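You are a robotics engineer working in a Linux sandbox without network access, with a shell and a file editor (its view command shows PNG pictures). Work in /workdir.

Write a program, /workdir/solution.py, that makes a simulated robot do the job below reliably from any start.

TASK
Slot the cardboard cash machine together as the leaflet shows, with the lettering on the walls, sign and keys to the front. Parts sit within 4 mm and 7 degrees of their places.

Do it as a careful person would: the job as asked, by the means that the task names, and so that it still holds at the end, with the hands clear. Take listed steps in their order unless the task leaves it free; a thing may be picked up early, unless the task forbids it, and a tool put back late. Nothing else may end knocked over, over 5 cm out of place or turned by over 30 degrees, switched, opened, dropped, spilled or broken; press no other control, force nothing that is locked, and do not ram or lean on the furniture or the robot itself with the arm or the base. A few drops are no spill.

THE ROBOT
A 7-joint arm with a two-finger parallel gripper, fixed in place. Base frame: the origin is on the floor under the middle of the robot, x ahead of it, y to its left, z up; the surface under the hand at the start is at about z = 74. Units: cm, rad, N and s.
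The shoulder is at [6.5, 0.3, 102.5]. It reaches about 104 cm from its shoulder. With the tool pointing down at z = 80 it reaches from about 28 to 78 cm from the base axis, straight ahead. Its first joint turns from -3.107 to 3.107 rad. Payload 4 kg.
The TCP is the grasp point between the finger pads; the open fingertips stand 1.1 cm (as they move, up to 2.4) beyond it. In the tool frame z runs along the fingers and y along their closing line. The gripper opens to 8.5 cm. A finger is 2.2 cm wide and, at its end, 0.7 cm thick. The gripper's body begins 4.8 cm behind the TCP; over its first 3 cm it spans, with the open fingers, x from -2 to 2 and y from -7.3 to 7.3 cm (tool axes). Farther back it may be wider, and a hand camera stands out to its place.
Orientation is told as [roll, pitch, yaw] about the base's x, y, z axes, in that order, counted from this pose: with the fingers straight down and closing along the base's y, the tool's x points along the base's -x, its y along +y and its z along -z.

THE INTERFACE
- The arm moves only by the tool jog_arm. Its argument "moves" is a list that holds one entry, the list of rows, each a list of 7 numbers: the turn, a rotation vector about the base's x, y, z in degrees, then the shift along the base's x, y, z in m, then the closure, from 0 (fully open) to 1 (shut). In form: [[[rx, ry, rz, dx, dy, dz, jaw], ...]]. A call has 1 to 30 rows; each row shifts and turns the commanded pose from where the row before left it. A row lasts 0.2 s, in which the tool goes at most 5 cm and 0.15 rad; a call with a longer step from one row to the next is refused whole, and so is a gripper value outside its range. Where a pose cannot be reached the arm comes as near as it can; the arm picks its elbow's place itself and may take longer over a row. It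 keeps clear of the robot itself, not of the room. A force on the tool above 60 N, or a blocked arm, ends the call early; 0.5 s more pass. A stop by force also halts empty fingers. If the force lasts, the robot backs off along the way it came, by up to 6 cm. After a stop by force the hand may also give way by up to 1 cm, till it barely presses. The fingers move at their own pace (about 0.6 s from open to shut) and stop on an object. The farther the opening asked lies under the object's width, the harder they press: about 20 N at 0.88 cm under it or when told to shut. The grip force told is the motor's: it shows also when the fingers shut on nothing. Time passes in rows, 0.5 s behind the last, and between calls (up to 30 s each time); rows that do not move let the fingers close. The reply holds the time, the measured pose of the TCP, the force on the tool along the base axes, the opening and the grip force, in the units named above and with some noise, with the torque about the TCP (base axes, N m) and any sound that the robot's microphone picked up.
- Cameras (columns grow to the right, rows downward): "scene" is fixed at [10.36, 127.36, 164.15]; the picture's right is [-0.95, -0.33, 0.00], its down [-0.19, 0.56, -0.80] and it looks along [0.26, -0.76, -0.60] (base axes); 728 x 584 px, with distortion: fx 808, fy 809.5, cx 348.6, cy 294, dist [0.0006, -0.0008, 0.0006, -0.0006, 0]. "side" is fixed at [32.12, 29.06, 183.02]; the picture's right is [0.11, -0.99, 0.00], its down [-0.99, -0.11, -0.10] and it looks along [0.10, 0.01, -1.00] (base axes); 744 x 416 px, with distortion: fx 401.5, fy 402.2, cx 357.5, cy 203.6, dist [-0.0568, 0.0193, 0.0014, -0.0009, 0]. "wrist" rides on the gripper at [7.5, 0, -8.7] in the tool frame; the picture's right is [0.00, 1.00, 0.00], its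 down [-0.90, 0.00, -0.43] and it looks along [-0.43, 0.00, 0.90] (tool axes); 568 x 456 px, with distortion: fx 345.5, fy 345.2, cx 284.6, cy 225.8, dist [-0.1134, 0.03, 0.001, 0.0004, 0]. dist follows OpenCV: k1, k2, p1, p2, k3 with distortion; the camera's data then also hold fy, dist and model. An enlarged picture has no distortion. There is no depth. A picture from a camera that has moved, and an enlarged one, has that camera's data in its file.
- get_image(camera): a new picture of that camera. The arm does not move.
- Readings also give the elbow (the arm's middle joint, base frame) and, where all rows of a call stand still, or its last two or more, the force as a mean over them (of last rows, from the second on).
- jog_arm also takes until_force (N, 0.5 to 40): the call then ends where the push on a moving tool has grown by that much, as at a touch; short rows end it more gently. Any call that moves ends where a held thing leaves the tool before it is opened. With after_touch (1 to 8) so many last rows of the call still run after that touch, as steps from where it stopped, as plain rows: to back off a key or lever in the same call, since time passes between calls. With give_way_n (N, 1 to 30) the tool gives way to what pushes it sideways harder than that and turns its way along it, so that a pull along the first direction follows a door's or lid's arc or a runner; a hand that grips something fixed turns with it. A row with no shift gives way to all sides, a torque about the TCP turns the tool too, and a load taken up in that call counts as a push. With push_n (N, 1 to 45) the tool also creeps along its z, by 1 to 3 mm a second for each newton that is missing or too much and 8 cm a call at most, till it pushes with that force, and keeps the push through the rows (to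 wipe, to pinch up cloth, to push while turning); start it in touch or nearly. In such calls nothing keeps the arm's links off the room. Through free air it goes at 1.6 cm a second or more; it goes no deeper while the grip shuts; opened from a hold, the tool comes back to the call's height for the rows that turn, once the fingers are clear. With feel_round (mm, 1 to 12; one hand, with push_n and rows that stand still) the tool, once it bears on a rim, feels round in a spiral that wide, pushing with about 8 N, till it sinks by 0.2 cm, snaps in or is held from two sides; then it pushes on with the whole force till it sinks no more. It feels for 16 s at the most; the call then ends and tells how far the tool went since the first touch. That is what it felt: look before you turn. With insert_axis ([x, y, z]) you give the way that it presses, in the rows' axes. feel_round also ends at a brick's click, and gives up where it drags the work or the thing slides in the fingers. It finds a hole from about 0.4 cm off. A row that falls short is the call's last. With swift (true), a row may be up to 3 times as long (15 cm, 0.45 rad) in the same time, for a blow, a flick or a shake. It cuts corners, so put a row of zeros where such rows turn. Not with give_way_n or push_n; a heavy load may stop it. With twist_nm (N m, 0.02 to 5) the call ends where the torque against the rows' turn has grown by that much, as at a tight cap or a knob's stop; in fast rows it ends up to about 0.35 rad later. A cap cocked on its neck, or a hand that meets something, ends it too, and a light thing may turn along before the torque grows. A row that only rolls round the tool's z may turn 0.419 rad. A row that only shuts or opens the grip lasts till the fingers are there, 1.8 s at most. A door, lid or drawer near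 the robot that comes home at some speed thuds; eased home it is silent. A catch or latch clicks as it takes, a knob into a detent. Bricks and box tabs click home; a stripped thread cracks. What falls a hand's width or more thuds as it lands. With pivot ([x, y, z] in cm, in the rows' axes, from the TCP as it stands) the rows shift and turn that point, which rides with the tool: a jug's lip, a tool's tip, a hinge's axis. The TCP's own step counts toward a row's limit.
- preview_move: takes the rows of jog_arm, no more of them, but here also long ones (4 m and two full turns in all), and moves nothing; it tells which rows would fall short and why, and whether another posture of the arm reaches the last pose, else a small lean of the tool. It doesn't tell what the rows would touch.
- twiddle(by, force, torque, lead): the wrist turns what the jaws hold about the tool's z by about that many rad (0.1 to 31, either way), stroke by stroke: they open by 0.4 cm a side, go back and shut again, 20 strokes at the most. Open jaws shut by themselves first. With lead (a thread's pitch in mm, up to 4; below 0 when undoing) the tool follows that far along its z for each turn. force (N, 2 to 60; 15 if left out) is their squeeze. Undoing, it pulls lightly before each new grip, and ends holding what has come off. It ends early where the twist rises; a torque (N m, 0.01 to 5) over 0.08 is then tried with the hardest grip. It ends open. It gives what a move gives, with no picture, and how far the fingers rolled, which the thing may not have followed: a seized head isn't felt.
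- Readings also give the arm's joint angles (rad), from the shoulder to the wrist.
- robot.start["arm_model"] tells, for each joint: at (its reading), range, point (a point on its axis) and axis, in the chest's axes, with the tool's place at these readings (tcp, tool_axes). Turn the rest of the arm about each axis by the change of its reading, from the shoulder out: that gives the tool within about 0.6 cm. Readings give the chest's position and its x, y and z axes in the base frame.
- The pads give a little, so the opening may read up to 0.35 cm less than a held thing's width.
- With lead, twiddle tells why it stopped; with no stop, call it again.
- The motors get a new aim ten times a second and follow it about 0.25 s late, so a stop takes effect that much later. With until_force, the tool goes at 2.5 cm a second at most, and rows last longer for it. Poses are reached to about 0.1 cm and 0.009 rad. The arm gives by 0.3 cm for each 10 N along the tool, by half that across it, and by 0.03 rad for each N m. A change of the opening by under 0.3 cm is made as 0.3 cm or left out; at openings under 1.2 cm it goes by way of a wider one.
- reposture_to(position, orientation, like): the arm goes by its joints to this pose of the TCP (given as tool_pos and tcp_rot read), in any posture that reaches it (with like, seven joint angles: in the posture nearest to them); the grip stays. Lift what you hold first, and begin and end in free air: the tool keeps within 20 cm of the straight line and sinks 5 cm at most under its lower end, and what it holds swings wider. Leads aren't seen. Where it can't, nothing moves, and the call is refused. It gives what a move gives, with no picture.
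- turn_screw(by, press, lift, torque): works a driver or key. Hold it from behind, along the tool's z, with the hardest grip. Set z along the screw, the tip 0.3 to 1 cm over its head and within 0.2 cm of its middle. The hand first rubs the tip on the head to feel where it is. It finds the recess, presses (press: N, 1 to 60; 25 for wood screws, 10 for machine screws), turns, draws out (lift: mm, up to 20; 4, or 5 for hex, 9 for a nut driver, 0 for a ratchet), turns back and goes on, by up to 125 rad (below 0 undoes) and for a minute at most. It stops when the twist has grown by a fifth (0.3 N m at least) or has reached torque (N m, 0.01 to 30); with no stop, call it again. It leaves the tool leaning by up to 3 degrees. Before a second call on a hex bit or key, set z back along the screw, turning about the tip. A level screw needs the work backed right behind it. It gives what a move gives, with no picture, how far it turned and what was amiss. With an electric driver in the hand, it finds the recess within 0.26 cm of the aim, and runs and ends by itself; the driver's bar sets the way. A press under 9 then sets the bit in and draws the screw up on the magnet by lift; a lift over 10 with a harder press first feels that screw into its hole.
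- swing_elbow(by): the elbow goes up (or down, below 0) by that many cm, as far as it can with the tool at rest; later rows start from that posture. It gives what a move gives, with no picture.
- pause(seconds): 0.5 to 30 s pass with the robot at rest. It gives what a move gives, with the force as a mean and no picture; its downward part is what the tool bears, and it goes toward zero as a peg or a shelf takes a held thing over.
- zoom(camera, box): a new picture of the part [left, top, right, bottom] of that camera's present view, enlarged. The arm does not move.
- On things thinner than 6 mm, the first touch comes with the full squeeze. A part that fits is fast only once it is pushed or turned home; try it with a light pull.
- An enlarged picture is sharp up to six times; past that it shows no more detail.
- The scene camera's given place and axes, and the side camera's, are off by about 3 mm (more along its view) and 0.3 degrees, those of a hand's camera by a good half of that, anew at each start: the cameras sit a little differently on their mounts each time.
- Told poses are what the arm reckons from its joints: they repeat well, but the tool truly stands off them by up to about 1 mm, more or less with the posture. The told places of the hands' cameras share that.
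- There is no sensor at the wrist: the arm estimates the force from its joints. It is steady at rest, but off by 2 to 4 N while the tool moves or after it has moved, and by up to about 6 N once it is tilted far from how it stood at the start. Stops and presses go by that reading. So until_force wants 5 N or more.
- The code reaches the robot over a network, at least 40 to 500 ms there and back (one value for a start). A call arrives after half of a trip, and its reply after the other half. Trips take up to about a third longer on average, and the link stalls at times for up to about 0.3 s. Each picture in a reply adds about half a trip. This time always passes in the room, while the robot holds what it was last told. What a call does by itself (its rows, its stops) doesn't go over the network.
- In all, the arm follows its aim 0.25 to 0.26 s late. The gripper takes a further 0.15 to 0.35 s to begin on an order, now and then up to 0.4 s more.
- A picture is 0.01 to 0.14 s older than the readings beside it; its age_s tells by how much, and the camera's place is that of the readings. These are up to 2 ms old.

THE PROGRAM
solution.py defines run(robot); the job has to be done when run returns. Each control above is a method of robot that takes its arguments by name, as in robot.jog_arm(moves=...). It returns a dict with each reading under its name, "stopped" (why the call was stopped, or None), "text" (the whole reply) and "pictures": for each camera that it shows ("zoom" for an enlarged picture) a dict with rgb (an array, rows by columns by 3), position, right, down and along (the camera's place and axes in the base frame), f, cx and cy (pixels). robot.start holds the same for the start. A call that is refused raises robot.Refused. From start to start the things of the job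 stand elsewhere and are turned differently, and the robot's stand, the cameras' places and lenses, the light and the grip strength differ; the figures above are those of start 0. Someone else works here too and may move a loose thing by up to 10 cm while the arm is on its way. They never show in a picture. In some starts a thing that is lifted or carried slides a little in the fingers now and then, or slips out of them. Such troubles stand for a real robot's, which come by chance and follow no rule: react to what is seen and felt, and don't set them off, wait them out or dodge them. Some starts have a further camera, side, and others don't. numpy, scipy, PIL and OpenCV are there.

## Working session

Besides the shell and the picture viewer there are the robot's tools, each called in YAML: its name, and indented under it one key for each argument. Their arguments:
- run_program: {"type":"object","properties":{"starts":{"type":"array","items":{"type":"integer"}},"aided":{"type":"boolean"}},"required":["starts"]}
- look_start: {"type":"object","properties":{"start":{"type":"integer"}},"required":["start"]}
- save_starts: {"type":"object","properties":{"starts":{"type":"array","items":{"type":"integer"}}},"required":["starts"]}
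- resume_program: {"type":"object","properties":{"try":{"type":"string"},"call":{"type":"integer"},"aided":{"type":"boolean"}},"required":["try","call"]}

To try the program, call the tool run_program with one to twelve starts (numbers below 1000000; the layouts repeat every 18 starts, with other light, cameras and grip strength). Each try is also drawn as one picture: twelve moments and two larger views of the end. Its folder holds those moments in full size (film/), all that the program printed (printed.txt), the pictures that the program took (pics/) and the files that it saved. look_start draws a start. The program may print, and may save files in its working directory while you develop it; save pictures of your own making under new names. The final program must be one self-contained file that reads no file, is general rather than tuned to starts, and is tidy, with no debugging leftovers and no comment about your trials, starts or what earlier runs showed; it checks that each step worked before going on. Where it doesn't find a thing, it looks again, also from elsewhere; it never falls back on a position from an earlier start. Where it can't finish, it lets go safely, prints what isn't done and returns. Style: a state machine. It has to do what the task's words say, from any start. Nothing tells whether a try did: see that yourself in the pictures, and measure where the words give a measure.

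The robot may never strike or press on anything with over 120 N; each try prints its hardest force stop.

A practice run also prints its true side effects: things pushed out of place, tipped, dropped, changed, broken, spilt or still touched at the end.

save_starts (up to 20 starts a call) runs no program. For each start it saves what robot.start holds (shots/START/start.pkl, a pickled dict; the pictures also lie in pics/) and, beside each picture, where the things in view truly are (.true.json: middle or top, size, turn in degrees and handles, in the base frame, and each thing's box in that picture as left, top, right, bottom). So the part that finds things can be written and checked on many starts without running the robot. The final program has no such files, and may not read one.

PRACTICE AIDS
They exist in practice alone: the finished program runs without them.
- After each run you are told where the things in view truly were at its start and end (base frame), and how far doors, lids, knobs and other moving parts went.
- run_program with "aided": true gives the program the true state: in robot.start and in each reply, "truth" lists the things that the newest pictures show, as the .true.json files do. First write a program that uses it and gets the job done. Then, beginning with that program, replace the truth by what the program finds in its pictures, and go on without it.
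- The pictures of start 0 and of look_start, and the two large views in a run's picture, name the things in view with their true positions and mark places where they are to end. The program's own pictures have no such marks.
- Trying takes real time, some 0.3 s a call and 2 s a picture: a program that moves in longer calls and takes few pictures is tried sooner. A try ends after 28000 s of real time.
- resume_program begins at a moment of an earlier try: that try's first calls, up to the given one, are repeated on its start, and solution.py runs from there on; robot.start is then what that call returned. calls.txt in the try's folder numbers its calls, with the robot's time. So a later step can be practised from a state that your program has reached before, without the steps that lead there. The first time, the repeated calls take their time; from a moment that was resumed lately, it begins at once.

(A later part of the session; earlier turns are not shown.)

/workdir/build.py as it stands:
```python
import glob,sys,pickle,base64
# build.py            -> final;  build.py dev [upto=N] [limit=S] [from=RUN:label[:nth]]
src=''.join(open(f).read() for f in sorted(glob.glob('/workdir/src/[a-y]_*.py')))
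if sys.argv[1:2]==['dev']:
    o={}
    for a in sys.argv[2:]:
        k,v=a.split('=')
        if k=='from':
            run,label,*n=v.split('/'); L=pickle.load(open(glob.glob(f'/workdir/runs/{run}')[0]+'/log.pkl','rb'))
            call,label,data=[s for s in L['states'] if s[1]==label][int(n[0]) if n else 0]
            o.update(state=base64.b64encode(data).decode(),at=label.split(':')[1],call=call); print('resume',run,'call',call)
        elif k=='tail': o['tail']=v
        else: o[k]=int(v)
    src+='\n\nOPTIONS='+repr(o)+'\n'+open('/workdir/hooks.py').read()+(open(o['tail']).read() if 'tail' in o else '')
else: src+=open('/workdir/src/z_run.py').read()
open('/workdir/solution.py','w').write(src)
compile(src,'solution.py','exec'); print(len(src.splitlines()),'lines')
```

```bash
cd /workdir && sed -n 520,700p src/g_job.py; cat src/z_run.py; cat brief.py; cat seg.sh
```

```text
            if apart(arm.tool, goal)[0] > 0.35:
                raise Setback('the hand met something on its way in')
        if not arm.pinch(grasp.width):
            arm.grip(grasp.opening)
            self.bench.lose(self.part)
            raise Setback('the fingers did not close on it as they should')
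        grasp.tool = grasp.tool @ step(unstep(inv(tool) @ arm.tool) * SLIDING)
        self.held = inv(grasp.tool)
        self.set_out()
        self.bench.take(self.part)
        if self.engaged():
            return self.align
        arm.move(shifted(arm.tool, 1.8 * self.way_out()), stride=0.9)
        self.check_hold()
        return self.carry

    def carry(self):
        """Bring the part above its goal."""
        tool = self.goal @ inv(self.held)
        hover = self.way[0] + HOVER * Z - self.part.shy * self.bench.kit[:3, 0] * (not self.staging)
        self.fly(shifted(tool, hover), then=[shifted(tool, d) for d in self.way])
        self.check_hold()
        return self.align

    # Fitting it

    def align(self):
        """See how the part sits in the fingers and where its seat is."""
        part, bench, arm, grasp = self.part, self.bench, self.arm, self.grasp
        self.looks += 1
        if self.looks > 7:
            raise Setback('it does not go in')
        T = arm.tool @ inv(grasp.tool)
        views, kit = bench.close_up(part, T, inv(bench.kit) @ grasp.goal if self.staging else None)
        fit = bench.in_hand(part, T, views, kit)
        if fit.support < 0.5:
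            raise Setback('it is not in the fingers as it was taken')
        self.held = inv(arm.tool) @ fit.T
        if self.staging:
            seat = kit
        elif part.hosts == SIDES and bench.swaying():
            dx, dy, _ = bench.sway(part, fit.T, views, kit)
            seat, self.way = kit @ pose(dx * X), swayed(grasp.way, max(part.gates), dy * kit[:3, 1])
        else:
            seat = bench.seat(part, fit.T, views, kit)
        self.goal = seat @ inv(bench.kit) @ grasp.goal
        if part.shape in SPINDLES:
            axis = SPINDLES[part.shape]
            lean = Rotation.align_vectors([self.goal[:3, axis]], [fit.T[:3, axis]])[0].as_matrix()
            self.goal[:3, :3] = lean @ fit.T[:3, :3]
        shift, angle = apart(T, fit.T)
        if shift > 0.35 or angle > 2.5:
            slide = unstep(self.held @ grasp.tool) * (SLIDING if grasp.width < 1 else 1)
            grasp.tool, self.hunt = grasp.tool @ inv(step(slide)), Hunt(self.gates)
        if (shift < 0.6 and angle < 4) or self.engaged():
            return self.insert
        self.steer([np.r_[self.offset()[:2], max(self.offset()[2], self.way[0, 2] + HOVER)]], True, stride=1)
        return self.align

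    def line_up(self, aim):
        """Set the part square, just above the beginning of its way, or where it is if it is engaged."""
        way = self.way
        target = along(way, self.offset()[2] if self.engaged() else way[0, 2] + 0.45) + aim
        for i in range(3):
            askew = apart(self.arm.tool @ self.held, self.goal)[1] > (0.35, 0.6, 1.0)[i]
            if askew or norm((self.offset() - target)[:2]) > 0.15 or i == 0:
                self.steer([target + 0.35 * Z, target], askew, stride=0.6)

    def press(self, aim, force, first=()):
        """Lower the part along its way until it bears on something. Tells how high above its goal it is."""
        way, offsets = self.way, list(first)
        while True:
            z = (offsets or [self.offset()])[-1][2]
            while z > -0.3 and len(offsets) < 20:
                z -= 0.3 if 0.9 < z < way[0, 2] - 0.6 else 0.15
                offsets.append(along(way, z) + aim)
            free = self.steer(offsets, until_force=force)
            if not free or z <= -0.3 or self.offset()[2] > z + 0.3:
                return self.offset()[2]
            offsets = []

    def sink(self, aim, first):
        """Press gently; where a bevel has taken the part, follow it more firmly. Tells the height that is left."""
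        way = self.way
        height, before = self.press(aim, 6, first), np.inf
        while 0.15 < height < min(before - 0.15, way[0, 2] - 0.35):
            height, before = self.press((self.offset() - along(way, height)) * (1, 1, 0), 9), height
        return height

    def insert(self):
        """Lower the part. Where it catches, lift it a little and try where the seat is then likeliest."""
        way, axes, first = self.way, self.bench.kit[:3, :3], []
        aim = axes @ self.hunt.aim()
        self.line_up(aim)
        for _ in range(3):
            height = self.sink(aim, first)
            if height < np.clip(0.42 * way[0, 2], 0.2, 0.55):
                return self.release
            self.hunt.caught(axes.T @ (self.offset() - along(way, height)), height)
            aim = axes @ self.hunt.aim()
            first = [self.offset() + 0.3 * Z, along(way, height + 0.4) + aim]
        self.steer([self.offset() + (0.3 if self.engaged() else 0.9) * Z], stride=0.8)
        return self.align

    def withdraw(self):
        """Lift the held part back along its way, until it is clear of its seat."""
        way, now = self.way, self.offset()
        aside = now - along(way, now[2])
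        self.steer([point + aside for point in (*way[::-1], way[0] + 0.8 * Z) if point[2] > now[2]] or [now], stride=0.8)

    def release(self):
        """Let go of the part and draw the hand back."""
        arm, T = self.arm, self.arm.tool @ self.held
        arm.grip(self.grasp.release)
        self.held = None
        self.bench.at[self.part] = inv(self.bench.kit) @ T
        arm.move(self.backed_off(arm.tool, T), stride=1.5)
        if not self.staging:
            return self.verify
        self.bench.lay(self.part, T)
        return self.choose

    def verify(self):
        """See that the part sits in its place."""
        part, bench = self.part, self.bench
        views, kit = bench.close_up(part, bench.kit @ bench.at[part])
        fit = Fit.best(part.shape, kit @ bench.at[part], spread(0.15, 1.5), views, bench.bodies(part, kit=kit)[3:])
        if fit.support < 0.8 or fit.merit < 0.48:
            bench.lose(part)
            raise Setback('it is not where it was let go')
        bench.at[part] = inv(kit) @ fit.T
        if misplaced(part, bench.at[part]) > 0.8:
            raise Setback('it does not sit in its place')
        bench.fitted.add(part)
        self.inspected &= len(bench.fitted) < len(PARTS)
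        return self.choose

    # Setbacks, and the end

    def recover(self):
        """After a setback: free the hand, and take the part up afresh."""
        arm, bench = self.arm, self.bench
        if self.part is None:
            return self.survey
        self.inspected = False
        if self.setbacks[self.part] > 1 and self.grasp:
            self.shunned[self.part].append(self.grasp.tool)
        if self.holding():
            return self.release if self.engaged() else self.set_down if self.staging else self.put_back
        if self.held is not None:
            last = arm.tool @ self.held
            near = [T for T in (self.grasp.taken, self.goal) if norm((T - last)[:2, 3]) < 6]
            bench.leads[self.part] = [inv(bench.kit) @ T for T in (last, *near)]
        self.held = None
        arm.set_jaw(min(OPEN, arm.width + 0.6))
        arm.move(arm.tool, arm.tool @ pose((0, 0, -4)), stride=1.5)
        return self.choose

    def put_back(self):
        """Take the held part back to where it came from."""
        grasp = self.grasp
        if norm(self.offset()[:2]) < 3:
            self.withdraw()
        grasp.goal, grasp.way, grasp.gates = grasp.taken, np.outer((1, 0), self.way_out()), {1: (0.1, 0.1)}
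        grasp.release = grasp.opening
        self.set_out()
        return self.carry

    def set_down(self):
        """Lower the held part until it bears on something."""
        self.arm.move(shifted(self.arm.tool, (SURFACE - self.arm.tool[2, 3]) * Z), stride=0.4, until_force=6)
        return self.release

    def finish(self):
        """Leave the hand empty and clear of the work."""
        if self.holding():
            self.set_down()
            self.release()
        self.held = None
        if self.bench.kit is not None:
            self.fly(self.vantage((0, 0, 8), 38))


def run(robot):
    job = Job(robot)
    job.run(job.survey)
    left = [part.name for part in PARTS if part not in job.bench.fitted]
    print('Not fitted: ' + ', '.join(left) if left else 'The cash machine is together.')
import sys,re,glob
# one line per part: presses (contact offsets), looks, time, seated
for d in sorted(sum((glob.glob('runs/'+a) for a in sys.argv[1:]),[])):
    print('###',d); part=None; row=''; t0=0; st=''
    for l in open(d+'/dev.txt'):
        m=re.match(r'== (.*):(\w+) call (\d+) real (\d+)',l)
        if m:
            st=m[2]
            if st=='plan' and m[1]!=part:
                if part: print(f'{part[:11]:11} @{c0} {int(m[4])-t0}s',row[:330])
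                part=m[1]; row=''; t0=int(m[4]); c0=m[3]
            if st=='align': row+=' L'
            tl=int(m[4])
        elif l.startswith('!!'): row+=' !'+l.split(':')[-1].strip()[:26]+'!'
        elif 'seated' in l: row+=' S'+re.sub(r'\s+',' ',l[l.index('['):].strip().replace('0.','.'))
        elif st=='insert' and ' un=' in l:
            o=re.search(r'off \[(.*?)\]',l)[1].split(); row+=' ('+','.join(str(round(float(x)*100)) for x in o)+')'
        if 'heard' in l: row+=' H:'+l.split('heard:')[1].strip()
    print(f'{part[:11]:11} @{c0} {tl-t0}s',row[:330])
#!/bin/bash
# seg.sh RUN 'from regex' 'to regex' [maxlines]
sed -n "/== $2/,/== $3/p" runs/$1/dev.txt | grep -v -e 'like' -e 'fit KEYS \[[0-9]*\] .* 120 sd' | sed 's/stopped in row.*/STOP/; s/ sd \[.*//; s/ q \[.*//; s/ real [0-9]*//; s/  */ /g' | cut -c1-140 | head -${4:-60}
```

```bash
cd /workdir && python build.py dev limit=3600 patience=6
```

```text
2301 lines
```

run_program:
  starts: [14,25,31,34]

```text
start 14: the program ran to its end; ended at 745 s after 450 calls; force stops 0; side effects: none; picture: runs/018_start14/film.png
truly, at the start (base frame, cm): yellow motor middle [17.2, -50.6, 75.7], turned -15.0 degrees; red battery middle [21.7, -38.0, 76.4], turned 49.0 degrees; card sleeve middle [11.4, -56.1, 77.5], turned -143.0 degrees; white receipt roll middle [21.4, -47.0, 76.3], turned 167.0 degrees; roller bearer middle [59.0, -11.7, 77.4], turned -45.0 degrees; roller bearer middle [56.1, -14.6, 77.4], turned -45.0 degrees; note roller middle [48.4, -18.0, 76.3], turned -45.0 degrees; note roller middle [52.0, -21.6, 76.3], turned -45.0 degrees; play money bundle middle [39.5, -26.3, 75.4], turned -22.0 degrees; side wall middle [67.5, -7.4, 82.9], turned -45.0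 degrees; side wall middle [64.3, -10.6, 82.9], turned -45.0 degrees; front wall middle [28.3, -63.6, 77.8], turned -135.0 degrees; back wall middle [35.3, -70.7, 81.8], turned -135.0 degrees; screen panel middle [31.8, -67.2, 78.8], turned -135.0 degrees; deck panel middle [73.1, -27.1, 77.0], turned -135.0 degrees; key block middle [34.3, -35.0, 75.4], turned -135.0 degrees
truly, at the end (base frame, cm): yellow motor middle [44.7, -43.4, 76.9], turned -45.0 degrees; red battery middle [49.2, -49.3, 78.4], turned -135.0 degrees; card sleeve middle [42.4, -45.7, 78.7], turned -135.0 degrees; white receipt roll middle [54.4, -44.5, 78.1], turned -148.0 degrees; roller bearer middle [52.1, -36.8, 78.0], turned -45.0 degrees; roller bearer middle [47.0, -41.9, 78.0], turned -45.0 degrees; note roller middle [51.2, -40.9, 79.0], turned 135.0 degrees; note roller middle [48.0, -37.7, 79.0], turned 135.0 degrees; play money bundle middle [49.7, -39.6, 80.5], turned 45.0 degrees; side wall middle [54.9, -37.2, 83.5], turned -45.0 degrees; side wall middle [42.8, -49.2, 83.5], turned -45.0 degrees; front wall middle [44.2, -38.6, 79.6], turned -135.0 degrees; back wall middle [53.6, -47.8, 83.6], turned -135.0 degrees; screen panel middle [51.0, -45.3, 86.6], turned -135.0 degrees; deck panel middle [46.6, -40.9, 83.6], turned -135.0 degrees; key block middle [47.2, -40.7, 83.5], turned -135.0 degrees
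battery: the arm was stopped on its way
fitted 19 sim 744.6 real 1244

start 25: the program ran to its end; ended at 1247 s after 676 calls; force stops 0; side effects: none; picture: runs/018_start25/film.png
truly, at the start (base frame, cm): yellow motor middle [43.3, 1.2, 75.7], turned 22.0 degrees; red battery middle [39.8, -5.8, 77.2], turned -126.0 degrees; card sleeve middle [41.1, -18.7, 77.5], turned 95.0 degrees; white receipt roll middle [35.8, 8.5, 75.1], turned -88.0 degrees; roller bearer middle [45.0, 48.5, 77.4], turned 0.0 degrees; roller bearer middle [45.0, 44.3, 77.4], turned 0.0 degrees; note roller middle [42.0, 36.5, 76.3], turned 0.0 degrees; note roller middle [47.0, 36.5, 76.3], turned 0.0 degrees; play money bundle middle [40.7, 25.7, 75.4], turned 15.0 degrees; side wall middle [48.0, 57.5, 82.9], turned 0.0 degrees; side wall middle [48.0, 53.0, 82.9], turned 0.0 degrees; front wall middle [60.0, -10.0, 77.8], turned -90.0 degrees; back wall middle [70.0, -10.0, 81.8], turned -90.0 degrees; screen panel middle [65.0, -10.0, 78.8], turned -90.0 degrees; deck panel middle [65.8, 47.5, 77.0], turned -90.0 degrees; key block middle [40.6, 14.1, 75.4], turned 93.0 degrees
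truly, at the end (base frame, cm): yellow motor middle [57.2, 15.9, 76.9], turned 0.0 degrees; red battery middle [64.6, 15.0, 78.4], turned -90.0 degrees; card sleeve middle [57.2, 12.7, 78.7], turned 90.0 degrees; white receipt roll middle [64.8, 22.1, 78.1], turned 143.0 degrees; roller bearer middle [57.9, 25.8, 78.0], turned 0.0 degrees; roller bearer middle [57.9, 18.6, 78.0], turned 0.0 degrees; note roller middle [60.1, 22.3, 79.0], turned 0.0 degrees; note roller middle [55.7, 22.3, 79.0], turned 0.0 degrees; play money bundle middle [58.1, 22.2, 80.5], turned -90.0 degrees; side wall middle [60.1, 27.5, 83.5], turned 0.0 degrees; side wall middle [60.1, 10.5, 83.5], turned 0.0 degrees; front wall middle [53.5, 18.9, 79.6], turned -90.0 degrees; back wall middle [66.6, 18.9, 83.6], turned -90.0 degrees; screen panel middle [63.0, 19.0, 86.6], turned -90.0 degrees; deck panel middle [56.9, 19.0, 83.6], turned -90.0 degrees; key block middle [57.1, 19.5, 83.5], turned -90.0 degrees
back wall: it does not sit in its place
card: it does not go in
card: it is not where it was let go
card: it is nowhere to be seen
fitted 19 sim 1246.4 real 2378

start 31: the program ran to its end; ended at 533 s after 277 calls; force stops 0; side effects: none; picture: runs/018_start31/film.png
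truly, at the start (base frame, cm): yellow motor middle [49.3, -13.4, 75.7], turned 1.0 degrees; red battery middle [47.6, 23.5, 77.2], turned 117.0 degrees; card sleeve middle [49.5, -2.5, 77.5], turned -90.0 degrees; white receipt roll middle [40.6, 38.9, 75.1], turned 83.0 degrees; roller bearer middle [50.0, 53.5, 77.4], turned 0.0 degrees; roller bearer middle [50.0, 49.3, 77.4], turned 0.0 degrees; note roller middle [47.0, 41.5, 76.3], turned 0.0 degrees; note roller middle [52.0, 41.5, 76.3], turned 0.0 degrees; play money bundle middle [47.0, 29.6, 75.4], turned -78.0 degrees; side wall middle [53.0, 62.5, 82.9], turned 0.0 degrees; side wall middle [53.0, 58.0, 82.9], turned 0.0 degrees; front wall middle [65.0, -5.0, 77.8], turned -90.0 degrees; back wall middle [75.0, -5.0, 81.8], turned -90.0 degrees; screen panel middle [70.0, -5.0, 78.8], turned -90.0 degrees; deck panel middle [70.8, 52.5, 77.0], turned -90.0 degrees; key block middle [46.1, 14.7, 75.4], turned 163.0 degrees
truly, at the end (base frame, cm): yellow motor middle [62.1, 21.0, 76.9], turned 1.0 degrees; red battery middle [69.5, 20.0, 78.4], turned -91.0 degrees; card sleeve middle [49.5, -2.5, 77.5], turned -90.0 degrees; white receipt roll middle [40.6, 39.0, 75.1], turned 84.0 degrees; roller bearer middle [50.0, 53.5, 77.4], turned 0.0 degrees; roller bearer middle [50.0, 49.3, 77.4], turned 0.0 degrees; note roller middle [47.0, 41.5, 76.3], turned 0.0 degrees; note roller middle [52.0, 41.5, 76.3], turned 0.0 degrees; play money bundle middle [47.0, 29.6, 75.4], turned -78.0 degrees; side wall middle [53.0, 62.5, 82.9], turned 0.0 degrees; side wall middle [53.0, 58.0, 82.9], turned 0.0 degrees; front wall middle [65.0, -5.0, 77.8], turned -90.0 degrees; back wall middle [75.0, -5.0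, 81.8], turned -90.0 degrees; screen panel middle [70.0, -5.0, 78.8], turned -90.0 degrees; deck panel middle [70.8, 52.5, 77.0], turned -90.0 degrees; key block middle [46.1, 14.7, 75.4], turned 163.0 degrees
motor: the key block is not where it was
motor: the key block is not where it was
motor: the key block is not where it was
receipt roll: the fingers did not close on it as they should
receipt roll: no clear way for the arm
receipt roll: the key block is not where it was
receipt roll: the key block is not where it was
receipt roll: no clear way for the arm
receipt roll: no clear way for the arm
fitted 2 sim 532.5 real 744

start 34: the program did not end by itself; ended at 34 s after 29 calls; force stops 0; side effects: none; picture: runs/018_start34/film.png
truly, at the start (base frame, cm): yellow motor middle [44.2, -14.5, 75.7], turned -35.0 degrees; red battery middle [44.5, 18.2, 77.2], turned 100.0 degrees; card sleeve middle [45.9, -2.6, 77.5], turned -147.0 degrees; white receipt roll middle [45.5, 12.0, 76.3], turned -64.0 degrees; roller bearer middle [50.0, 53.5, 77.4], turned 0.0 degrees; roller bearer middle [50.0, 49.3, 77.4], turned 0.0 degrees; note roller middle [47.0, 41.5, 76.3], turned 0.0 degrees; note roller middle [52.0, 41.5, 76.3], turned 0.0 degrees; play money bundle middle [46.6, 28.5, 75.4], turned 50.0 degrees; side wall middle [53.0, 62.5, 82.9], turned 0.0 degrees; side wall middle [53.0, 58.0, 82.9], turned 0.0 degrees; front wall middle [65.0, -5.0, 77.8], turned -90.0 degrees; back wall middle [75.0, -5.0, 81.8], turned -90.0 degrees; screen panel middle [70.0, -5.0, 78.8], turned -90.0 degrees; deck panel middle [70.8, 52.5, 77.0], turned -90.0 degrees; key block middle [49.0, 19.5, 75.4], turned -90.0 degrees
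truly, at the end (base frame, cm): yellow motor middle [44.2, -14.5, 75.7], turned -35.0 degrees; red battery middle [44.5, 18.2, 77.2], turned 100.0 degrees; card sleeve middle [45.9, -2.6, 77.5], turned -147.0 degrees; white receipt roll middle [45.5, 12.0, 76.3], turned -64.0 degrees; roller bearer middle [50.0, 53.5, 77.4], turned 0.0 degrees; roller bearer middle [50.0, 49.3, 77.4], turned 0.0 degrees; note roller middle [47.0, 41.5, 76.3], turned 0.0 degrees; note roller middle [52.0, 41.5, 76.3], turned 0.0 degrees; play money bundle middle [46.6, 28.5, 75.4], turned 50.0 degrees; side wall middle [53.0, 62.5, 82.9], turned 0.0 degrees; side wall middle [53.0, 58.0, 82.9], turned 0.0 degrees; front wall middle [65.0, -5.0, 77.8], turned -90.0 degrees; back wall middle [75.0, -5.0, 81.8], turned -90.0 degrees; screen panel middle [70.0, -5.0, 78.8], turned -90.0 degrees; deck panel middle [70.8, 52.5, 77.0], turned -90.0 degrees; key block middle [49.0, 19.5, 75.4], turned -90.0 degrees
```

```bash
cd /workdir; python brief.py '018*'; cat runs/018_start34/printed.txt | tail -20; tail -25 runs/018_start34/dev.txt | cut -c1-220; tail -3 runs/018_start34/calls.txt
```

```text
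### runs/018_start14
battery     @29 140s  !the arm was stopped on its! L (10,-3,0) S[ .07 -.04 -.08 -.28 .30 179.08]
motor       @72 58s  L (-4,0,-1) S[ .02 .02 -.02 .13 .24 .06]
receipt rol @102 58s  L (2,2,12) (5,4,-2) S[ .03 .01 -.02 -.02 .20 -178.97]
card sleeve @122 51s  L (11,-5,-5) S[ .07 -.02 .03 1.08 .31 .23]
right beare @143 42s  L (4,-1,-3) S[ .02 .03 .00 .32 .09 -.06]
left bearer @162 48s  L (-3,2,-2) S[-.00 -.02 .01 -.37 -.37 -.22]
back roller @181 39s  L (4,-3,-7) S[ .03 .05 -.06 .44 -.35 .07]
front rolle @202 38s  L (-3,2,-4) S[-.04 .05 -.06 .27 -.22 .22]
money       @223 38s  L (13,-4,3) S[ .14 -.03 .07 -.59 -.00 .07]
right side  @242 54s  L (-8,2,109) (2,-5,11) S[ .03 -.09 .03 .14 -.22 .11]
left side w @262 57s  L (5,-6,0) S[ .02 -.08 .02 .24 .22 .13]
front wall  @282 58s  L (4,-5,138) (2,0,6) S[ .10 -.12 .01 -.29 .49 -.31]
back wall   @302 67s  L (-194,1,1060) (7,0,464) (3,3,-7) S[ .14 -.06 -.01 -.47 -.27 .21]
screen      @323 69s  L (-2,-3,368) (10,9,2) S[ .01 -.04 -.04 .02 .36 .07]
deck        @343 53s  L (0,1,5) S[ .02 .01 -.01 .19 .04 .11]
card        @364 61s  L (1,3,164) (4,-2,14) S[ .11 .14 -.04 .65 -1.13 .40]
key block   @384 48s  L (8,5,-3) S[ .08 .12 -.01 .14 .21 .15]
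roof        @402 44s  L (-1,-7,-1) S[-.02 -.00 .04 -.06 -.25 -.26]
sign        @420 76s  L (12,0,2) S[.06 .03 .01 .02 .69 .03]
### runs/018_start25
battery     @29 61s  L (3,-2,-14) S[ .04 -.04 -.16 .86 .30 179.52]
motor       @48 44s  L (0,-1,-4) S[-.03 -.01 -.02 .98 .19 -.04]
receipt rol @67 61s  L (-1,7,13) (5,0,-6) S[ .02 -.05 -.11 .29 -.19 12.03]
card sleeve @89 46s  L (12,2,-4) S[ .12 -.02 .02 -.69 .46 179.76]
right beare @108 49s  L (4,2,0) S[ .04 .03 .01 .26 .29 -.17]
left bearer @127 55s  L (6,5,-3) S[ .08 -.06 .01 -.30 -.27 -.32]
back roller @146 48s  L (5,2,-8) S[ .02 .08 -.03 .26 -.00 -.17]
front rolle @167 41s  L (2,1,-4) S[ .05 .03 -.02 .23 .03 .47]
money       @186 41s  L (12,-4,0) S[ .05 -.04 .05 .15 -.76 -179.90]
right side  @205 55s  L (-6,0,6) S[-.05 -.10 -.01 .06 .02 -.09]
left side w @224 53s  L (-8,-5,-2) S[-.13 .01 .02 -.15 -.04 .18]
front wall  @244 67s  L (3,-2,147) (3,2,-4) S[-.04 -.02 -.02 -.13 .58 -.26]
back wall   @265 164s  L (14,-6,1024) (8,1,429) (16,-5,-27) !it does not sit in its pla! L (-5,4,-7) S[ .04 -.09 -.07 -.71 -.83 -.21]
screen      @314 66s  L (-2,4,344) (7,0,0) S[-.02 -.07 -.04 -.06 .54 .08]
deck        @334 55s  L (-1,-3,3) S[-.01 -.01 .09 .04 -.16 -.04]
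card        @355 1123s  L (-1,-2,435) (3,0,433) (1,-3,434) (2,1,433) (2,-1,434) (1,1,433) L (6,0,419) (8,3,416) (-1,-2,417) (1,-1,415) (-3,0,418) (-2,-1,415) L (3,4,417) (4,5,416) (0,-2,416) (1,0,415) (-5,-2,417) (-5,-1,416) L (-1,3,417) (3,3,416) (-1,-2,418) (-1,-1,417) (-2,-2,418) (-1,0,417) L (8,-3,395) (8,-2,394) (-3,-4,396) (-2,-1,394) (-1,-3,396
key block   @609 64s  L (2,1,-2) S[-.03 -.00 .07 .17 -.42 -.13]
roof        @628 48s  L (4,-1,-8) S[ .09 -.09 -.01 -.09 -.41 .05]
sign        @646 89s  L (4,-4,-6) S[ .01 .07 .01 .10 .53 -.31]
### runs/018_start31
battery     @29 74s  L (11,5,57) (-2,-3,-3) S[ .01 .01 -.07 -.46 -.67 179.74]
motor       @50 254s  !the key block is not where! !the key block is not where! !the key block is not where! L (10,1,45) (-9,7,3) S[-.04 .05 -.00 .38 1.68 .62]
receipt rol @150 276s  !the fingers did not close ! !no clear way for the arm! !the key block is not where! !the key block is not where! !no clear way for the arm! !no clear way for the arm!
### runs/018_start34
== :survey call 0 real 0
   2 jog 30 t 8.4 [60.74, 16.15, 109.82] F [-2.0, -1.0, -1.0] w 8.52 0.1 q [0.1, 0.7, -0.4, 0.7, 0.3, 1.8, 0.5] 6s 
   3 jog 10 t 11.0 [64.22, 22.7, 94.2] F [-2.3, 0.5, -1.2] w 8.52 0.1 q [0.2, 0.9, -0.5, 0.9, 0.4, 1.4, 1.0] 4s 
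     fit BASE [4] [ 0.93  0.28  0.05 -0.10 -0.28  0.07] 0.95/0.63 500 sd [0.01 0.01 0.03]
   6 jog 26 t 17.2 [64.49, 24.91, 93.83] F [-1.7, -0.8, -0.8] w 8.52 0.1 q [0.4, 0.9, 0.1, 0.8, -0.1, 1.4, -1.9] 4s 
     fit BASE [7] [ 0.29  0.15  0.08  0.12 -0.05  0.08] 0.98/0.66 500 sd [0.01 0.01 0.02]
   9 jog 15 t 21.2 [63.41, 23.97, 93.99] F [-1.2, -0.4, 0.1] w 8.52 0.1 q [0.3, 0.9, -0.2, 0.9, 0.2, 1.4, -0.5] 3s 
     fit BASE [10] [ 0.66 -0.11  0.06 -0.26 -0.22  0.09] 0.99/0.67 500 sd [0.01 0.01 0.02]
     fit PADS [11] [-0.02  0.26 -0.01 -0.18 -0.12  0.08] 0.79/0.52 128 sd [0.03 0.02 0.03]
     fit PADS [12] [ 0.03  0.36 -0.07 -0.13 -0.08  0.11] 0.73/0.48 128 sd [0.03 0.02 0.03]
     fit group [0] [-0.61 -0.25 -0.12  0.11  0.02 -0.19] 0.94/0.57 500 sd [0.09 0.14 0.24]
== :choose call 12 real 28
== battery:scan call 12 real 28
   14 jog 8 t 24.5 [46.9, 32.06, 96.07] F [-1.6, -0.3, -0.1] w 8.52 0.0 3s 
   18 jog 6 t 26.8 [46.99, 19.74, 96.14] F [-0.3, -1.4, -0.7] w 8.52 0.1 2s 
   21 jog 6 t 28.9 [46.9, 7.16, 96.07] F [-1.0, -1.0, -0.5] w 8.52 0.0 2s 
   24 jog 6 t 31.0 [46.93, -5.31, 96.1] F [0.0, -0.6, -0.3] w 8.52 0.0 2s 
   27 jog 6 t 33.3 [46.94, -17.84, 96.06] F [-0.7, 0.8, -0.7] w 8.52 0.0 2s 
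     find battery 7 [ -20.43   -5.82    0.58    0.00   -0.00 -169.15] [(0.92, -20.4, -5.8, 0.4), (0.91, -20.4, -5.8, 0.4), (0.9, -20.4, -5.8, 0.4)] 4s
     find motor 7 [-20.74 -38.52  -0.84   0.00   0.00 -34.84] [(0.99, -20.7, -38.5, -0.9), (0.99, -20.7, -38.5, -0.9), (0.99, -20.7, -38.5, -0.9)] 6s
     find receipt roll 7 [-19.46 -12.00  -0.30  -0.00  -0.00 171.16] [(1.08, -19.5, -12.0, -0.3), (1.07, -19.5, -12.0, -0.3), (1.07, -19.5, -12.0, -0.3)] 10s
     find card sleeve 7 [-19.01 -26.61   0.90  -0.00   0.00 122.48] [(0.99, -19.0, -26.6, 0.9), (0.99, -19.0, -26.6, 0.9), (0.96, -19.0, -26.6, 0.9)] 12s
     find money 7 [-18.35   4.47  -1.20   0.00  -0.00 -40.06] [(1.13, -18.4, 4.5, -1.1), (1.12, -18.4, 4.5, -1.1), (1.12, -18.4, 4.5, -1.1)] 7s
27 33.3 s jog_arm
28 33.4 s get_image
29 33.6 s zoomTraceback (most recent call last):
  File "/workdir/brief.py", line 19, in <module>
    print(f'{part[:11]:11} @{c0} {tl-t0}s',row[:330])
             ~~~~^^^^^
TypeError: 'NoneType' object is not subscriptable
```

```bash
cd /workdir && ls -la --time-style=full-iso runs/018_start34 runs/018_start34/pics | cut -c24-; cat runs/018_start34/printed.txt; free -m; dmesg 2>/dev/null | tail -5; cat /sys/fs/cgroup/memory.max /sys/fs/cgroup/memory.peak /sys/fs/cgroup/memory.events 2>/dev/null
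```

```text
nt   4096 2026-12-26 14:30:35.395348369 +0000 .
nt   4096 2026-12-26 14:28:18.763342606 +0000 ..
nt    540 1970-01-01 00:00:00.000000000 +0000 calls.txt
nt   2227 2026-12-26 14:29:49.551346436 +0000 dev.txt
nt   4096 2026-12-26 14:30:35.143348359 +0000 film
nt 977882 1970-01-01 00:00:00.000000000 +0000 film.png
nt  40612 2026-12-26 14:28:46.624867896 +0000 log.pkl
nt   4096 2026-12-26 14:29:10.868769537 +0000 pics
nt      0 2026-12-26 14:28:18.267342586 +0000 printed.txt
nt 115598 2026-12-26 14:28:17.668497945 +0000 solution.py



t   4096 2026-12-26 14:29:10.868769537 +0000 .
t   4096 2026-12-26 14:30:35.395348369 +0000 ..
t    275 1970-01-01 00:00:00.000000000 +0000 000_scene.json
t 627798 1970-01-01 00:00:00.000000000 +0000 000_scene.png
t    274 1970-01-01 00:00:00.000000000 +0000 000_side.json
t 431146 1970-01-01 00:00:00.000000000 +0000 000_side.png
t    267 1970-01-01 00:00:00.000000000 +0000 000_wrist.json
t 303294 1970-01-01 00:00:00.000000000 +0000 000_wrist.png
t    194 1970-01-01 00:00:00.000000000 +0000 005_zoom.json
t 282377 1970-01-01 00:00:00.000000000 +0000 005_zoom.png
t    192 1970-01-01 00:00:00.000000000 +0000 009_zoom.json
t 289273 1970-01-01 00:00:00.000000000 +0000 009_zoom.png
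t    194 1970-01-01 00:00:00.000000000 +0000 012_zoom.json
t 279300 1970-01-01 00:00:00.000000000 +0000 012_zoom.png
t    197 1970-01-01 00:00:00.000000000 +0000 013_zoom.json
t 275228 1970-01-01 00:00:00.000000000 +0000 013_zoom.png
t    199 1970-01-01 00:00:00.000000000 +0000 014_zoom.json
t 283559 1970-01-01 00:00:00.000000000 +0000 014_zoom.png
t    272 1970-01-01 00:00:00.000000000 +0000 018_wrist.json
t 300833 1970-01-01 00:00:00.000000000 +0000 018_wrist.png
t    196 1970-01-01 00:00:00.000000000 +0000 019_zoom.json
t 545897 1970-01-01 00:00:00.000000000 +0000 019_zoom.png
t    272 1970-01-01 00:00:00.000000000 +0000 022_wrist.json
t 297264 1970-01-01 00:00:00.000000000 +0000 022_wrist.png
t    270 1970-01-01 00:00:00.000000000 +0000 026_wrist.json
t 296797 1970-01-01 00:00:00.000000000 +0000 026_wrist.png
t    271 1970-01-01 00:00:00.000000000 +0000 029_wrist.json
t 285217 1970-01-01 00:00:00.000000000 +0000 029_wrist.png
t    272 1970-01-01 00:00:00.000000000 +0000 032_wrist.json
t 275259 1970-01-01 00:00:00.000000000 +0000 032_wrist.png
t    198 1970-01-01 00:00:00.000000000 +0000 033_zoom.json
t 612321 1970-01-01 00:00:00.000000000 +0000 033_zoom.png
               total        used        free      shared  buff/cache   available
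Mem:            3987         363        3628          13         218        3624
Swap:              0           0           0
```

```bash
cd /workdir && cat src/f_find.py
```

```text
# ----------------------------------------------------------------------------
# Finding things
# ----------------------------------------------------------------------------

def racked():
    """The kit as it is laid out on its mat, in its own frame."""
    return [(BASE, np.eye(4)), (CUTTING_MAT, np.eye(4)), *((p.shape, p.rack) for p in PARTS if p.rack is not None)]


def find_kit(view):
    """The kit's rough pose, from the blue mat with the brown base on it."""
    xs, ys = np.arange(-70.0, 130), np.arange(-130.0, 130)
    ground = np.stack([*np.meshgrid(xs, ys), np.full((len(ys), len(xs)), SURFACE + 1.5)], -1)
    pixels = view.project(ground)
    rgb = view.sample(pixels) + 8
    blue = np.log(rgb[..., 2] / rgb[..., 0])
    shown = view.shows(pixels)
    blue = (shown & (blue > np.mean(np.percentile(blue[shown], (80, 99.3))))).astype(np.float32)
    around = np.stack([*np.meshgrid(np.arange(-50.0, 51), np.arange(-50.0, 51)), np.zeros((101, 101))], -1)
    guesses = []
    for heading in range(0, 360, 3):
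        p = around @ turn(Z, heading)

        def inside(shape, margin):
            return ((p > shape.low - margin) & (p < shape.high + margin))[..., :2].all(-1)

        template = 3.0 * inside(CUTTING_MAT, 0) - 2.0 * inside(CUTTING_MAT, 8) - 4.0 * inside(BASE, 0)
        _, score, _, (i, j) = cv2.minMaxLoc(cv2.matchTemplate(blue, template.astype(np.float32), cv2.TM_CCORR))
        guesses.append((-score, xs[i + 50], ys[j + 50], heading))
    kit, fits = Group(racked()), []
    for _, x, y, heading in sorted(guesses)[:4]:
        guess = pose((x, y, SURFACE - TABLE), turn(Z, heading))
        rough = Fit(kit, guess, spread((1.5, 1.5, 0.2), (0.1, 0.1, 3)), [view], most=700)
        fits.append(Fit(kit, rough.T, spread(0.3, (0.2, 0.2, 0.4)), [view], most=700))
    return max(fits, key=lambda fit: fit.support)


# Ranges of log(red / green), log(blue / green) and log(brightness), counted from the mat's colour.
COLOURS = {
    'red': ((0.52, 9), (-0.55, 0.25), (-1.3, 9)),
    'yellow': ((0.15, 0.55), (-9, -0.72), (-0.8, 9)),
    'green': ((-0.4, 0.14), (-9, -0.75), (-0.3, 9)),
    'mint': ((-0.05, 0.17), (-0.65, -0.3), (-0.9, 9)),
    'blue': ((-9, -0.1), (-0.1, 0.4), (0.0, 9)),
    'teal': ((-0.06, 0.17), (-0.36, -0.13), (-0.6, 9)),
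    'purple': ((0.25, 0.9), (0.1, 9), (-1.2, 9)),
    'orange': ((0.45, 1.1), (-1.1, -0.45), (-0.9, 9)),
    'card': ((0.22, 0.62), (-0.85, -0.36), (-1.3, 9)),
    'white': ((0.06, 0.33), (-0.38, -0.12), (-0.5, 9)),
    'metal': ((0.08, 0.42), (-0.42, -0.04), (-9, 9)),
}


class Clues:
    """What a view shows of parts that are looked for: colours, and edges that no known body accounts for."""

    def __init__(self, view, kit, bodies):
        self.view, self.kit, self.bodies = view, kit, bodies
        logs = np.log(view.rgb + 8)
        tone = np.stack([logs[..., 0] - logs[..., 1], logs[..., 2] - logs[..., 1], logs.max(2)], -1)
        ground = apply(kit, grid(CUTTING_MAT.low, CUTTING_MAT.high, 1.0, MAT))
        pixels = view.project(ground)[view.sees(ground, bodies)]
        mat = view.sample(pixels[None], tone)[0] if len(pixels) else np.zeros((0, 3))
        mat = mat[mat[:, 1] - mat[:, 0] > 0.15]
        self.tone = tone - (np.median(mat, 0) if len(mat) > 10 else (-0.14, 0.17, 4.8))
        self.per_cm = view.f[0] / norm(view.onto(view.size / 2, kit[2, 3] + MAT) - view.eye)
        self.tint, self.new_tint, self.lines = map(lru_cache(None), (self.tint, self.new_tint, self.lines))

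    def tint(self, colour):
        """How well each pixel goes with a colour, from -1 to 1."""
        low, high = np.array(COLOURS[colour]).T
        fits = (np.minimum(self.tone - low, high - self.tone).min(2) / 0.04).clip(-1, 1)
        return (np.minimum(fits, self.standing_out()) if colour == 'white' else fits).astype(np.float32)

    def new_tint(self, colour):
        """The same, without what the known bodies explain. Beyond the mat, much looks like card."""
        def cover(points, value):
            cv2.fillConvexPoly(most, cv2.convexHull(self.view.project(points).clip(-9e3, 9e3).astype(np.int32)), value)

        most = np.full_like(self.tint(colour), colour != 'card')
        around = apply(self.kit, grid(CUTTING_MAT.low - 2, CUTTING_MAT.high + 2, 1.0, MAT))
        cover(around[apply(inv(self.view.T), around)[:, 2] > 5], 1)
        for shape, T in self.bodies[2:]:
            for prism in (p for p in shape.prisms if p.colour == colour):
                cover(apply(T, Shape(prism).corners), 0)
        return np.minimum(self.tint(colour), most)

    def standing_out(self):
        """How much brighter each pixel is than any long stretch of the picture that it lies in."""
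        light = self.tone[..., 2].astype(np.float32)
        small = cv2.resize(light, None, fx=4 / self.per_cm, fy=4 / self.per_cm, interpolation=cv2.INTER_AREA)
        ground = np.full_like(small, -9)
        for a in np.radians(np.arange(0, 180, 15)):
            dx, dy = round(14 * np.cos(a)), round(14 * np.sin(a))
            line = cv2.line(np.zeros((29, 29), np.uint8), (14 - dx, 14 - dy), (14 + dx, 14 + dy), 1)
            ground = np.maximum(ground, cv2.morphologyEx(small, cv2.MORPH_OPEN, line))
        return ((light - cv2.resize(ground, light.shape[::-1]) - 0.05) / 0.08).clip(-0.1, 1)

    @cached_property
    def new_edges(self):
        """The strength of unexplained edges in eight directions, at 8 pixels a centimetre."""
        scale = 8 / self.per_cm
        rgb = cv2.resize(self.view.rgb, None, fx=scale, fy=scale, interpolation=cv2.INTER_AREA)
        dx, dy = (cv2.Sobel(rgb, -1, k, 1 - k) / 4 / (rgb.mean(2, keepdims=True) + 60) for k in (1, 0))
        across = np.array([norm(dy * np.cos(a) - dx * np.sin(a), axis=2) for a in np.arange(8) * np.pi / 8])
        contrast = (across - 1.5 * np.roll(across, 4, 0) - 0.02).clip(0)
        unknown, points = np.ones(rgb.shape[:2], np.float32), Group(self.bodies[1:]).edges[:, 0]
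        for pixel in self.view.project(points[self.view.sees(points, self.bodies)]) * scale:
            cv2.circle(unknown, pixel.astype(int).tolist(), 2, 0, -1)
        return (contrast / (contrast + 0.08) * unknown).astype(np.float32)

    def lines(self, slack):
        """The new edges, widened by so many pixels."""
        disc = cv2.getStructuringElement(cv2.MORPH_ELLIPSE, (2 * slack + 1,) * 2)
        wide = np.array([cv2.GaussianBlur(cv2.dilate(e, disc), (0, 0), slack / 2) for e in self.new_edges])
        return wide - 0.5 * wide.mean(0)

    def match(self, shape, poses, tint):
        """For each pose: the share of the shape's skin that shows its colour, less the share that does not."""
        rows, colours = shape.skin
        chosen = thinned(np.flatnonzero(colours != 'any'), 160)
        (points, normals), colours = rows[chosen].transpose(1, 0, 2), colours[chosen]
        R, p = poses[:, :3, :3], poses[:, :3, 3]
        facing = (np.einsum('nij,ni->nj', R, unit(self.view.eye - p)) @ normals.T).clip(0)
        pixels = self.view.project(points @ R.transpose(0, 2, 1) + p[:, None])
        facing *= self.view.shows(pixels) * np.where(np.isin(colours, ('green', 'blue')), 3, 1)
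        return sum((self.view.sample(pixels[:, colours == c], tint(c)) * facing[:, colours == c]).sum(1)
                   for c in set(colours)) * 4 / len(points)

    def outline(self, shape, poses, slack):
        """For each pose: how well new edges run along the shape's outline."""
        p, along, n1, n2 = thinned(shape.edges, 499).transpose(1, 0, 2)
        to_eye = np.einsum('nij,ni->nj', poses[:, :3, :3], self.view.eye - poses[:, :3, 3])
        n, i = thinned(np.argwhere((to_eye @ n1.T) * (to_eye @ n2.T) < 0), 50 * len(poses)).T
        a, b = (self.view.project(np.einsum('nij,nj->ni', poses[n, :3, :3], q) + poses[n, :3, 3])
                for q in (p[i], p[i] + 0.1 * along[i]))
        lines, shown = self.lines(slack), self.view.shows(a)
        u, v = (a * shown[:, None] * 8 / self.per_cm).astype(int).clip(0, np.array(lines.shape[:0:-1]) - 1).T
        found = lines[np.rint(np.arctan2(*(b - a).T[::-1]) * 8 / np.pi).astype(int) % 8, v, u] * shown
        return np.bincount(n, found, len(poses)) / np.bincount(n, minlength=len(poses)).clip(1)


def grid(low, high, spacing, z):
    x, y = np.meshgrid(*(np.arange(low[i], high[i], spacing) for i in (0, 1)))
    return np.c_[x.ravel(), y.ravel(), np.full(x.size, z)]


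ATTITUDES = [np.eye(3), turn(Y, 90), turn(X, 90), turn(Y, -90), turn(X, -90), turn(X, 180)]


class Relief:
    """The heights, in the kit's frame, on which a part can come to rest: the table, the mat and the bodies."""

    def __init__(self, kit, bodies):
        self.heights = np.full((640, 640), TABLE, np.float32)
        for shape, T in bodies:
            if shape is not ROOM:
                points = apply(inv(kit) @ T, np.vstack([shape.edges[:, 0], shape.skin[0][:, 0]]))
                np.maximum.at(self.heights, self.cells(points), points[:, 2])
        self.heights = cv2.morphologyEx(self.heights, cv2.MORPH_CLOSE, np.ones((7, 7)))

    @staticmethod
    def cells(points):
        return tuple((4 * points[..., k] + 320).astype(int).clip(0, 639) for k in (0, 1))

    def under(self, points):
        return self.heights[self.cells(points)]

    def rest(self, shape, poses, tilts=()):
        """The poses lowered till the shape touches, and tilted by these angles where that lets it sink."""
        points = np.vstack([thinned(shape.edges[:, 0], 120), thinned(shape.skin[0][:, 0], 80)]) - shape.middle

        def lowered(R):
            arms = points @ R.transpose(0, 2, 1)
            needs = self.under(arms + poses[:, None, :3, 3]) - arms[..., 2]
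            return arms, needs, needs.max(1)

        poses = poses @ pose(shape.middle)
        arms, needs, poses[:, 2, 3] = lowered(poses[:, :3, :3])
        for angle in np.radians(tilts):
            bearing = (needs - poses[:, 2:3, 3] + angle * points.std()).clip(0)
            axes = unit(np.cross(np.einsum('nk,nki->ni', bearing, arms), Z))
            R = Rotation.from_rotvec(angle * axes).as_matrix() @ poses[:, :3, :3]
            tried = lowered(R)
            lower = tried[2] < poses[:, 2, 3]
            for old, new in zip((poses[:, :3, :3], arms, needs, poses[:, 2, 3]), (R, *tried)):
                old[lower] = new[lower]
        return poses @ pose(-shape.middle)


def spots(colour, height, clues, relief):
    """Places of the kit's frame that newly show a colour at a height above the relief, the likeliest first."""
    points = grid(CUTTING_MAT.low - 14, CUTTING_MAT.high + 14, 0.5, 0)
    points[:, 2] = relief.under(points) + height
    total, seen = np.zeros(len(points)), np.zeros(len(points))
    for c in clues:
        fits = c.new_tint(colour).clip(0)
        peak = cv2.GaussianBlur(fits, (0, 0), 0.6 * c.per_cm) - cv2.blur(fits, (int(14 * c.per_cm),) * 2)
        pixels = c.view.project(apply(c.kit, points))
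        shown = c.view.shows(pixels)
        total[shown] += peak[tuple(pixels[shown].astype(int).T[::-1])]
        seen += shown
    worth = total / (seen + 0.7)
    points, found = points[np.argsort(-worth)[:np.sum(worth > 0.06)]], []
    while len(points) and len(found) < 3:
        found.append(points[0])
        points = points[norm((points - points[0])[:, :2], axis=1) > 3]
    return found


def guesses(shape, attitude, spot, doubt, clues, relief):
    """Resting poses that best explain the clues, with the origin of the attitude within a doubt of a spot."""
    rng, kit = np.random.default_rng(0), clues[0].kit
    around = apply(kit, spot + doubt * np.array([X, -X, Y, -Y, 0 * Z]))
    clues = sorted(clues, key=lambda c: -c.view.sees(around, c.bodies).sum() - c.per_cm / 100)[:4]

    def scattered(poses, copies, shift, lean, twist):
        poses = np.repeat(poses, copies, 0)
        turns = rng.normal(size=(len(poses), 3)) * np.radians([lean, lean, twist])
        poses[:, :3, :3] = Rotation.from_rotvec(turns).as_matrix() @ poses[:, :3, :3]
        poses[:, :2, 3] += rng.normal(size=(len(poses), 2)) * shift
        return poses

    poses = np.array([pose(spot, turn(Z, heading)) @ attitude for heading in range(0, 360, 15)])
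    fine = 25 / norm(shape.high - shape.low)
    for copies, shift, lean, twist, tilts, slack, kept in (
            (round(45 * doubt), doubt, 3, 7, (25, 15, 8, 4), 5, 40), (20, 0.6, 6, 2 * fine, (8, 4, 2), 3, 16),
            (25, 0.25, 3, fine, (3, 1.5), 2, 10), (25, 0.1, 1.5, 0.4 * fine, (1,), 1, 3)):
        poses = relief.rest(shape, np.vstack([poses, scattered(poses, copies, shift, lean, twist)]), tilts)
        score = sum(c.match(shape, kit @ poses, c.new_tint).clip(0) + 2 * c.outline(shape, kit @ poses, slack)
                    for c in clues)
        order, best = np.argsort(-score), []
        while len(order) and len(best) < kept:
            best.append(order[0])
            order = order[norm((poses[order] - poses[order[0]]) * (4, 4, 4, 1), axis=(1, 2)) > 0.8]
        poses = poses[best]
    return list(zip(score[best], kit @ poses))


def likeness(shape, fit, clues):
    """How well a fitted shape agrees with the views, in its edges and in its colours: about 1 at best."""
    matches = sorted(c.match(shape, fit.T[None], c.tint)[0] for c in clues)
    return fit.support * np.interp(np.mean(matches[-2:]), (-0.3, 0.15, 1.5), (0, 0.9, 1.2))


def conviction(shape, fit, clues):
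    """The likeness, weighed with how much of the outline no other body accounts for."""
    outlines = sorted(c.outline(shape, fit.T[None], 1)[0] for c in clues)
    return 0.75 * likeness(shape, fit, clues) + 0.45 * np.mean(outlines[-2:]) + 0.015 * (fit.T[2, 2] > 0.9)


def search(shape, clues, sites):
    """For each attitude: fits of a shape that lies where its colours show, or near one of the sites."""
    bodies, views = clues[0].bodies, [c.view for c in clues]
    relief, obstacles = Relief(clues[0].kit, bodies), Obstacles(bodies)
    rows, colours = shape.skin
    for R in ATTITUDES:
        on_top = colours[rows[:, 1] @ R[2] > 0.5]
        colour = next(c for c in COLOURS if c in (colours if set(on_top) == {'any'} else on_top))
        patch = rows[colours == colour, 0] @ R.T
        attitude = pose(-np.r_[patch[:, :2].mean(0), 0], R)
        height = np.percentile(patch[:, 2], 70) - (shape.corners @ R.T)[:, 2].min()
        seeds = [(spot, max(0.9, 0.5 * norm(patch[:, :2].std(0)))) for spot in spots(colour, height, clues, relief)]
        found = [g for spot, doubt in seeds + [(site, 4.5) for site in sites]
                 for g in guesses(shape, attitude, spot, doubt, clues, relief)]
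        rough = (Fit(shape, T, spread(0.25, 6), views, bodies, 120) for _, T in sorted(found, key=lambda g: -g[0])[:3])
        fits = (Fit(shape, fit.T, spread(0.1, 3), views, bodies, 120) for fit in rough)
        yield [fit for fit in fits if obstacles.gap(shape, fit.T, 0.1) > -0.4]
```

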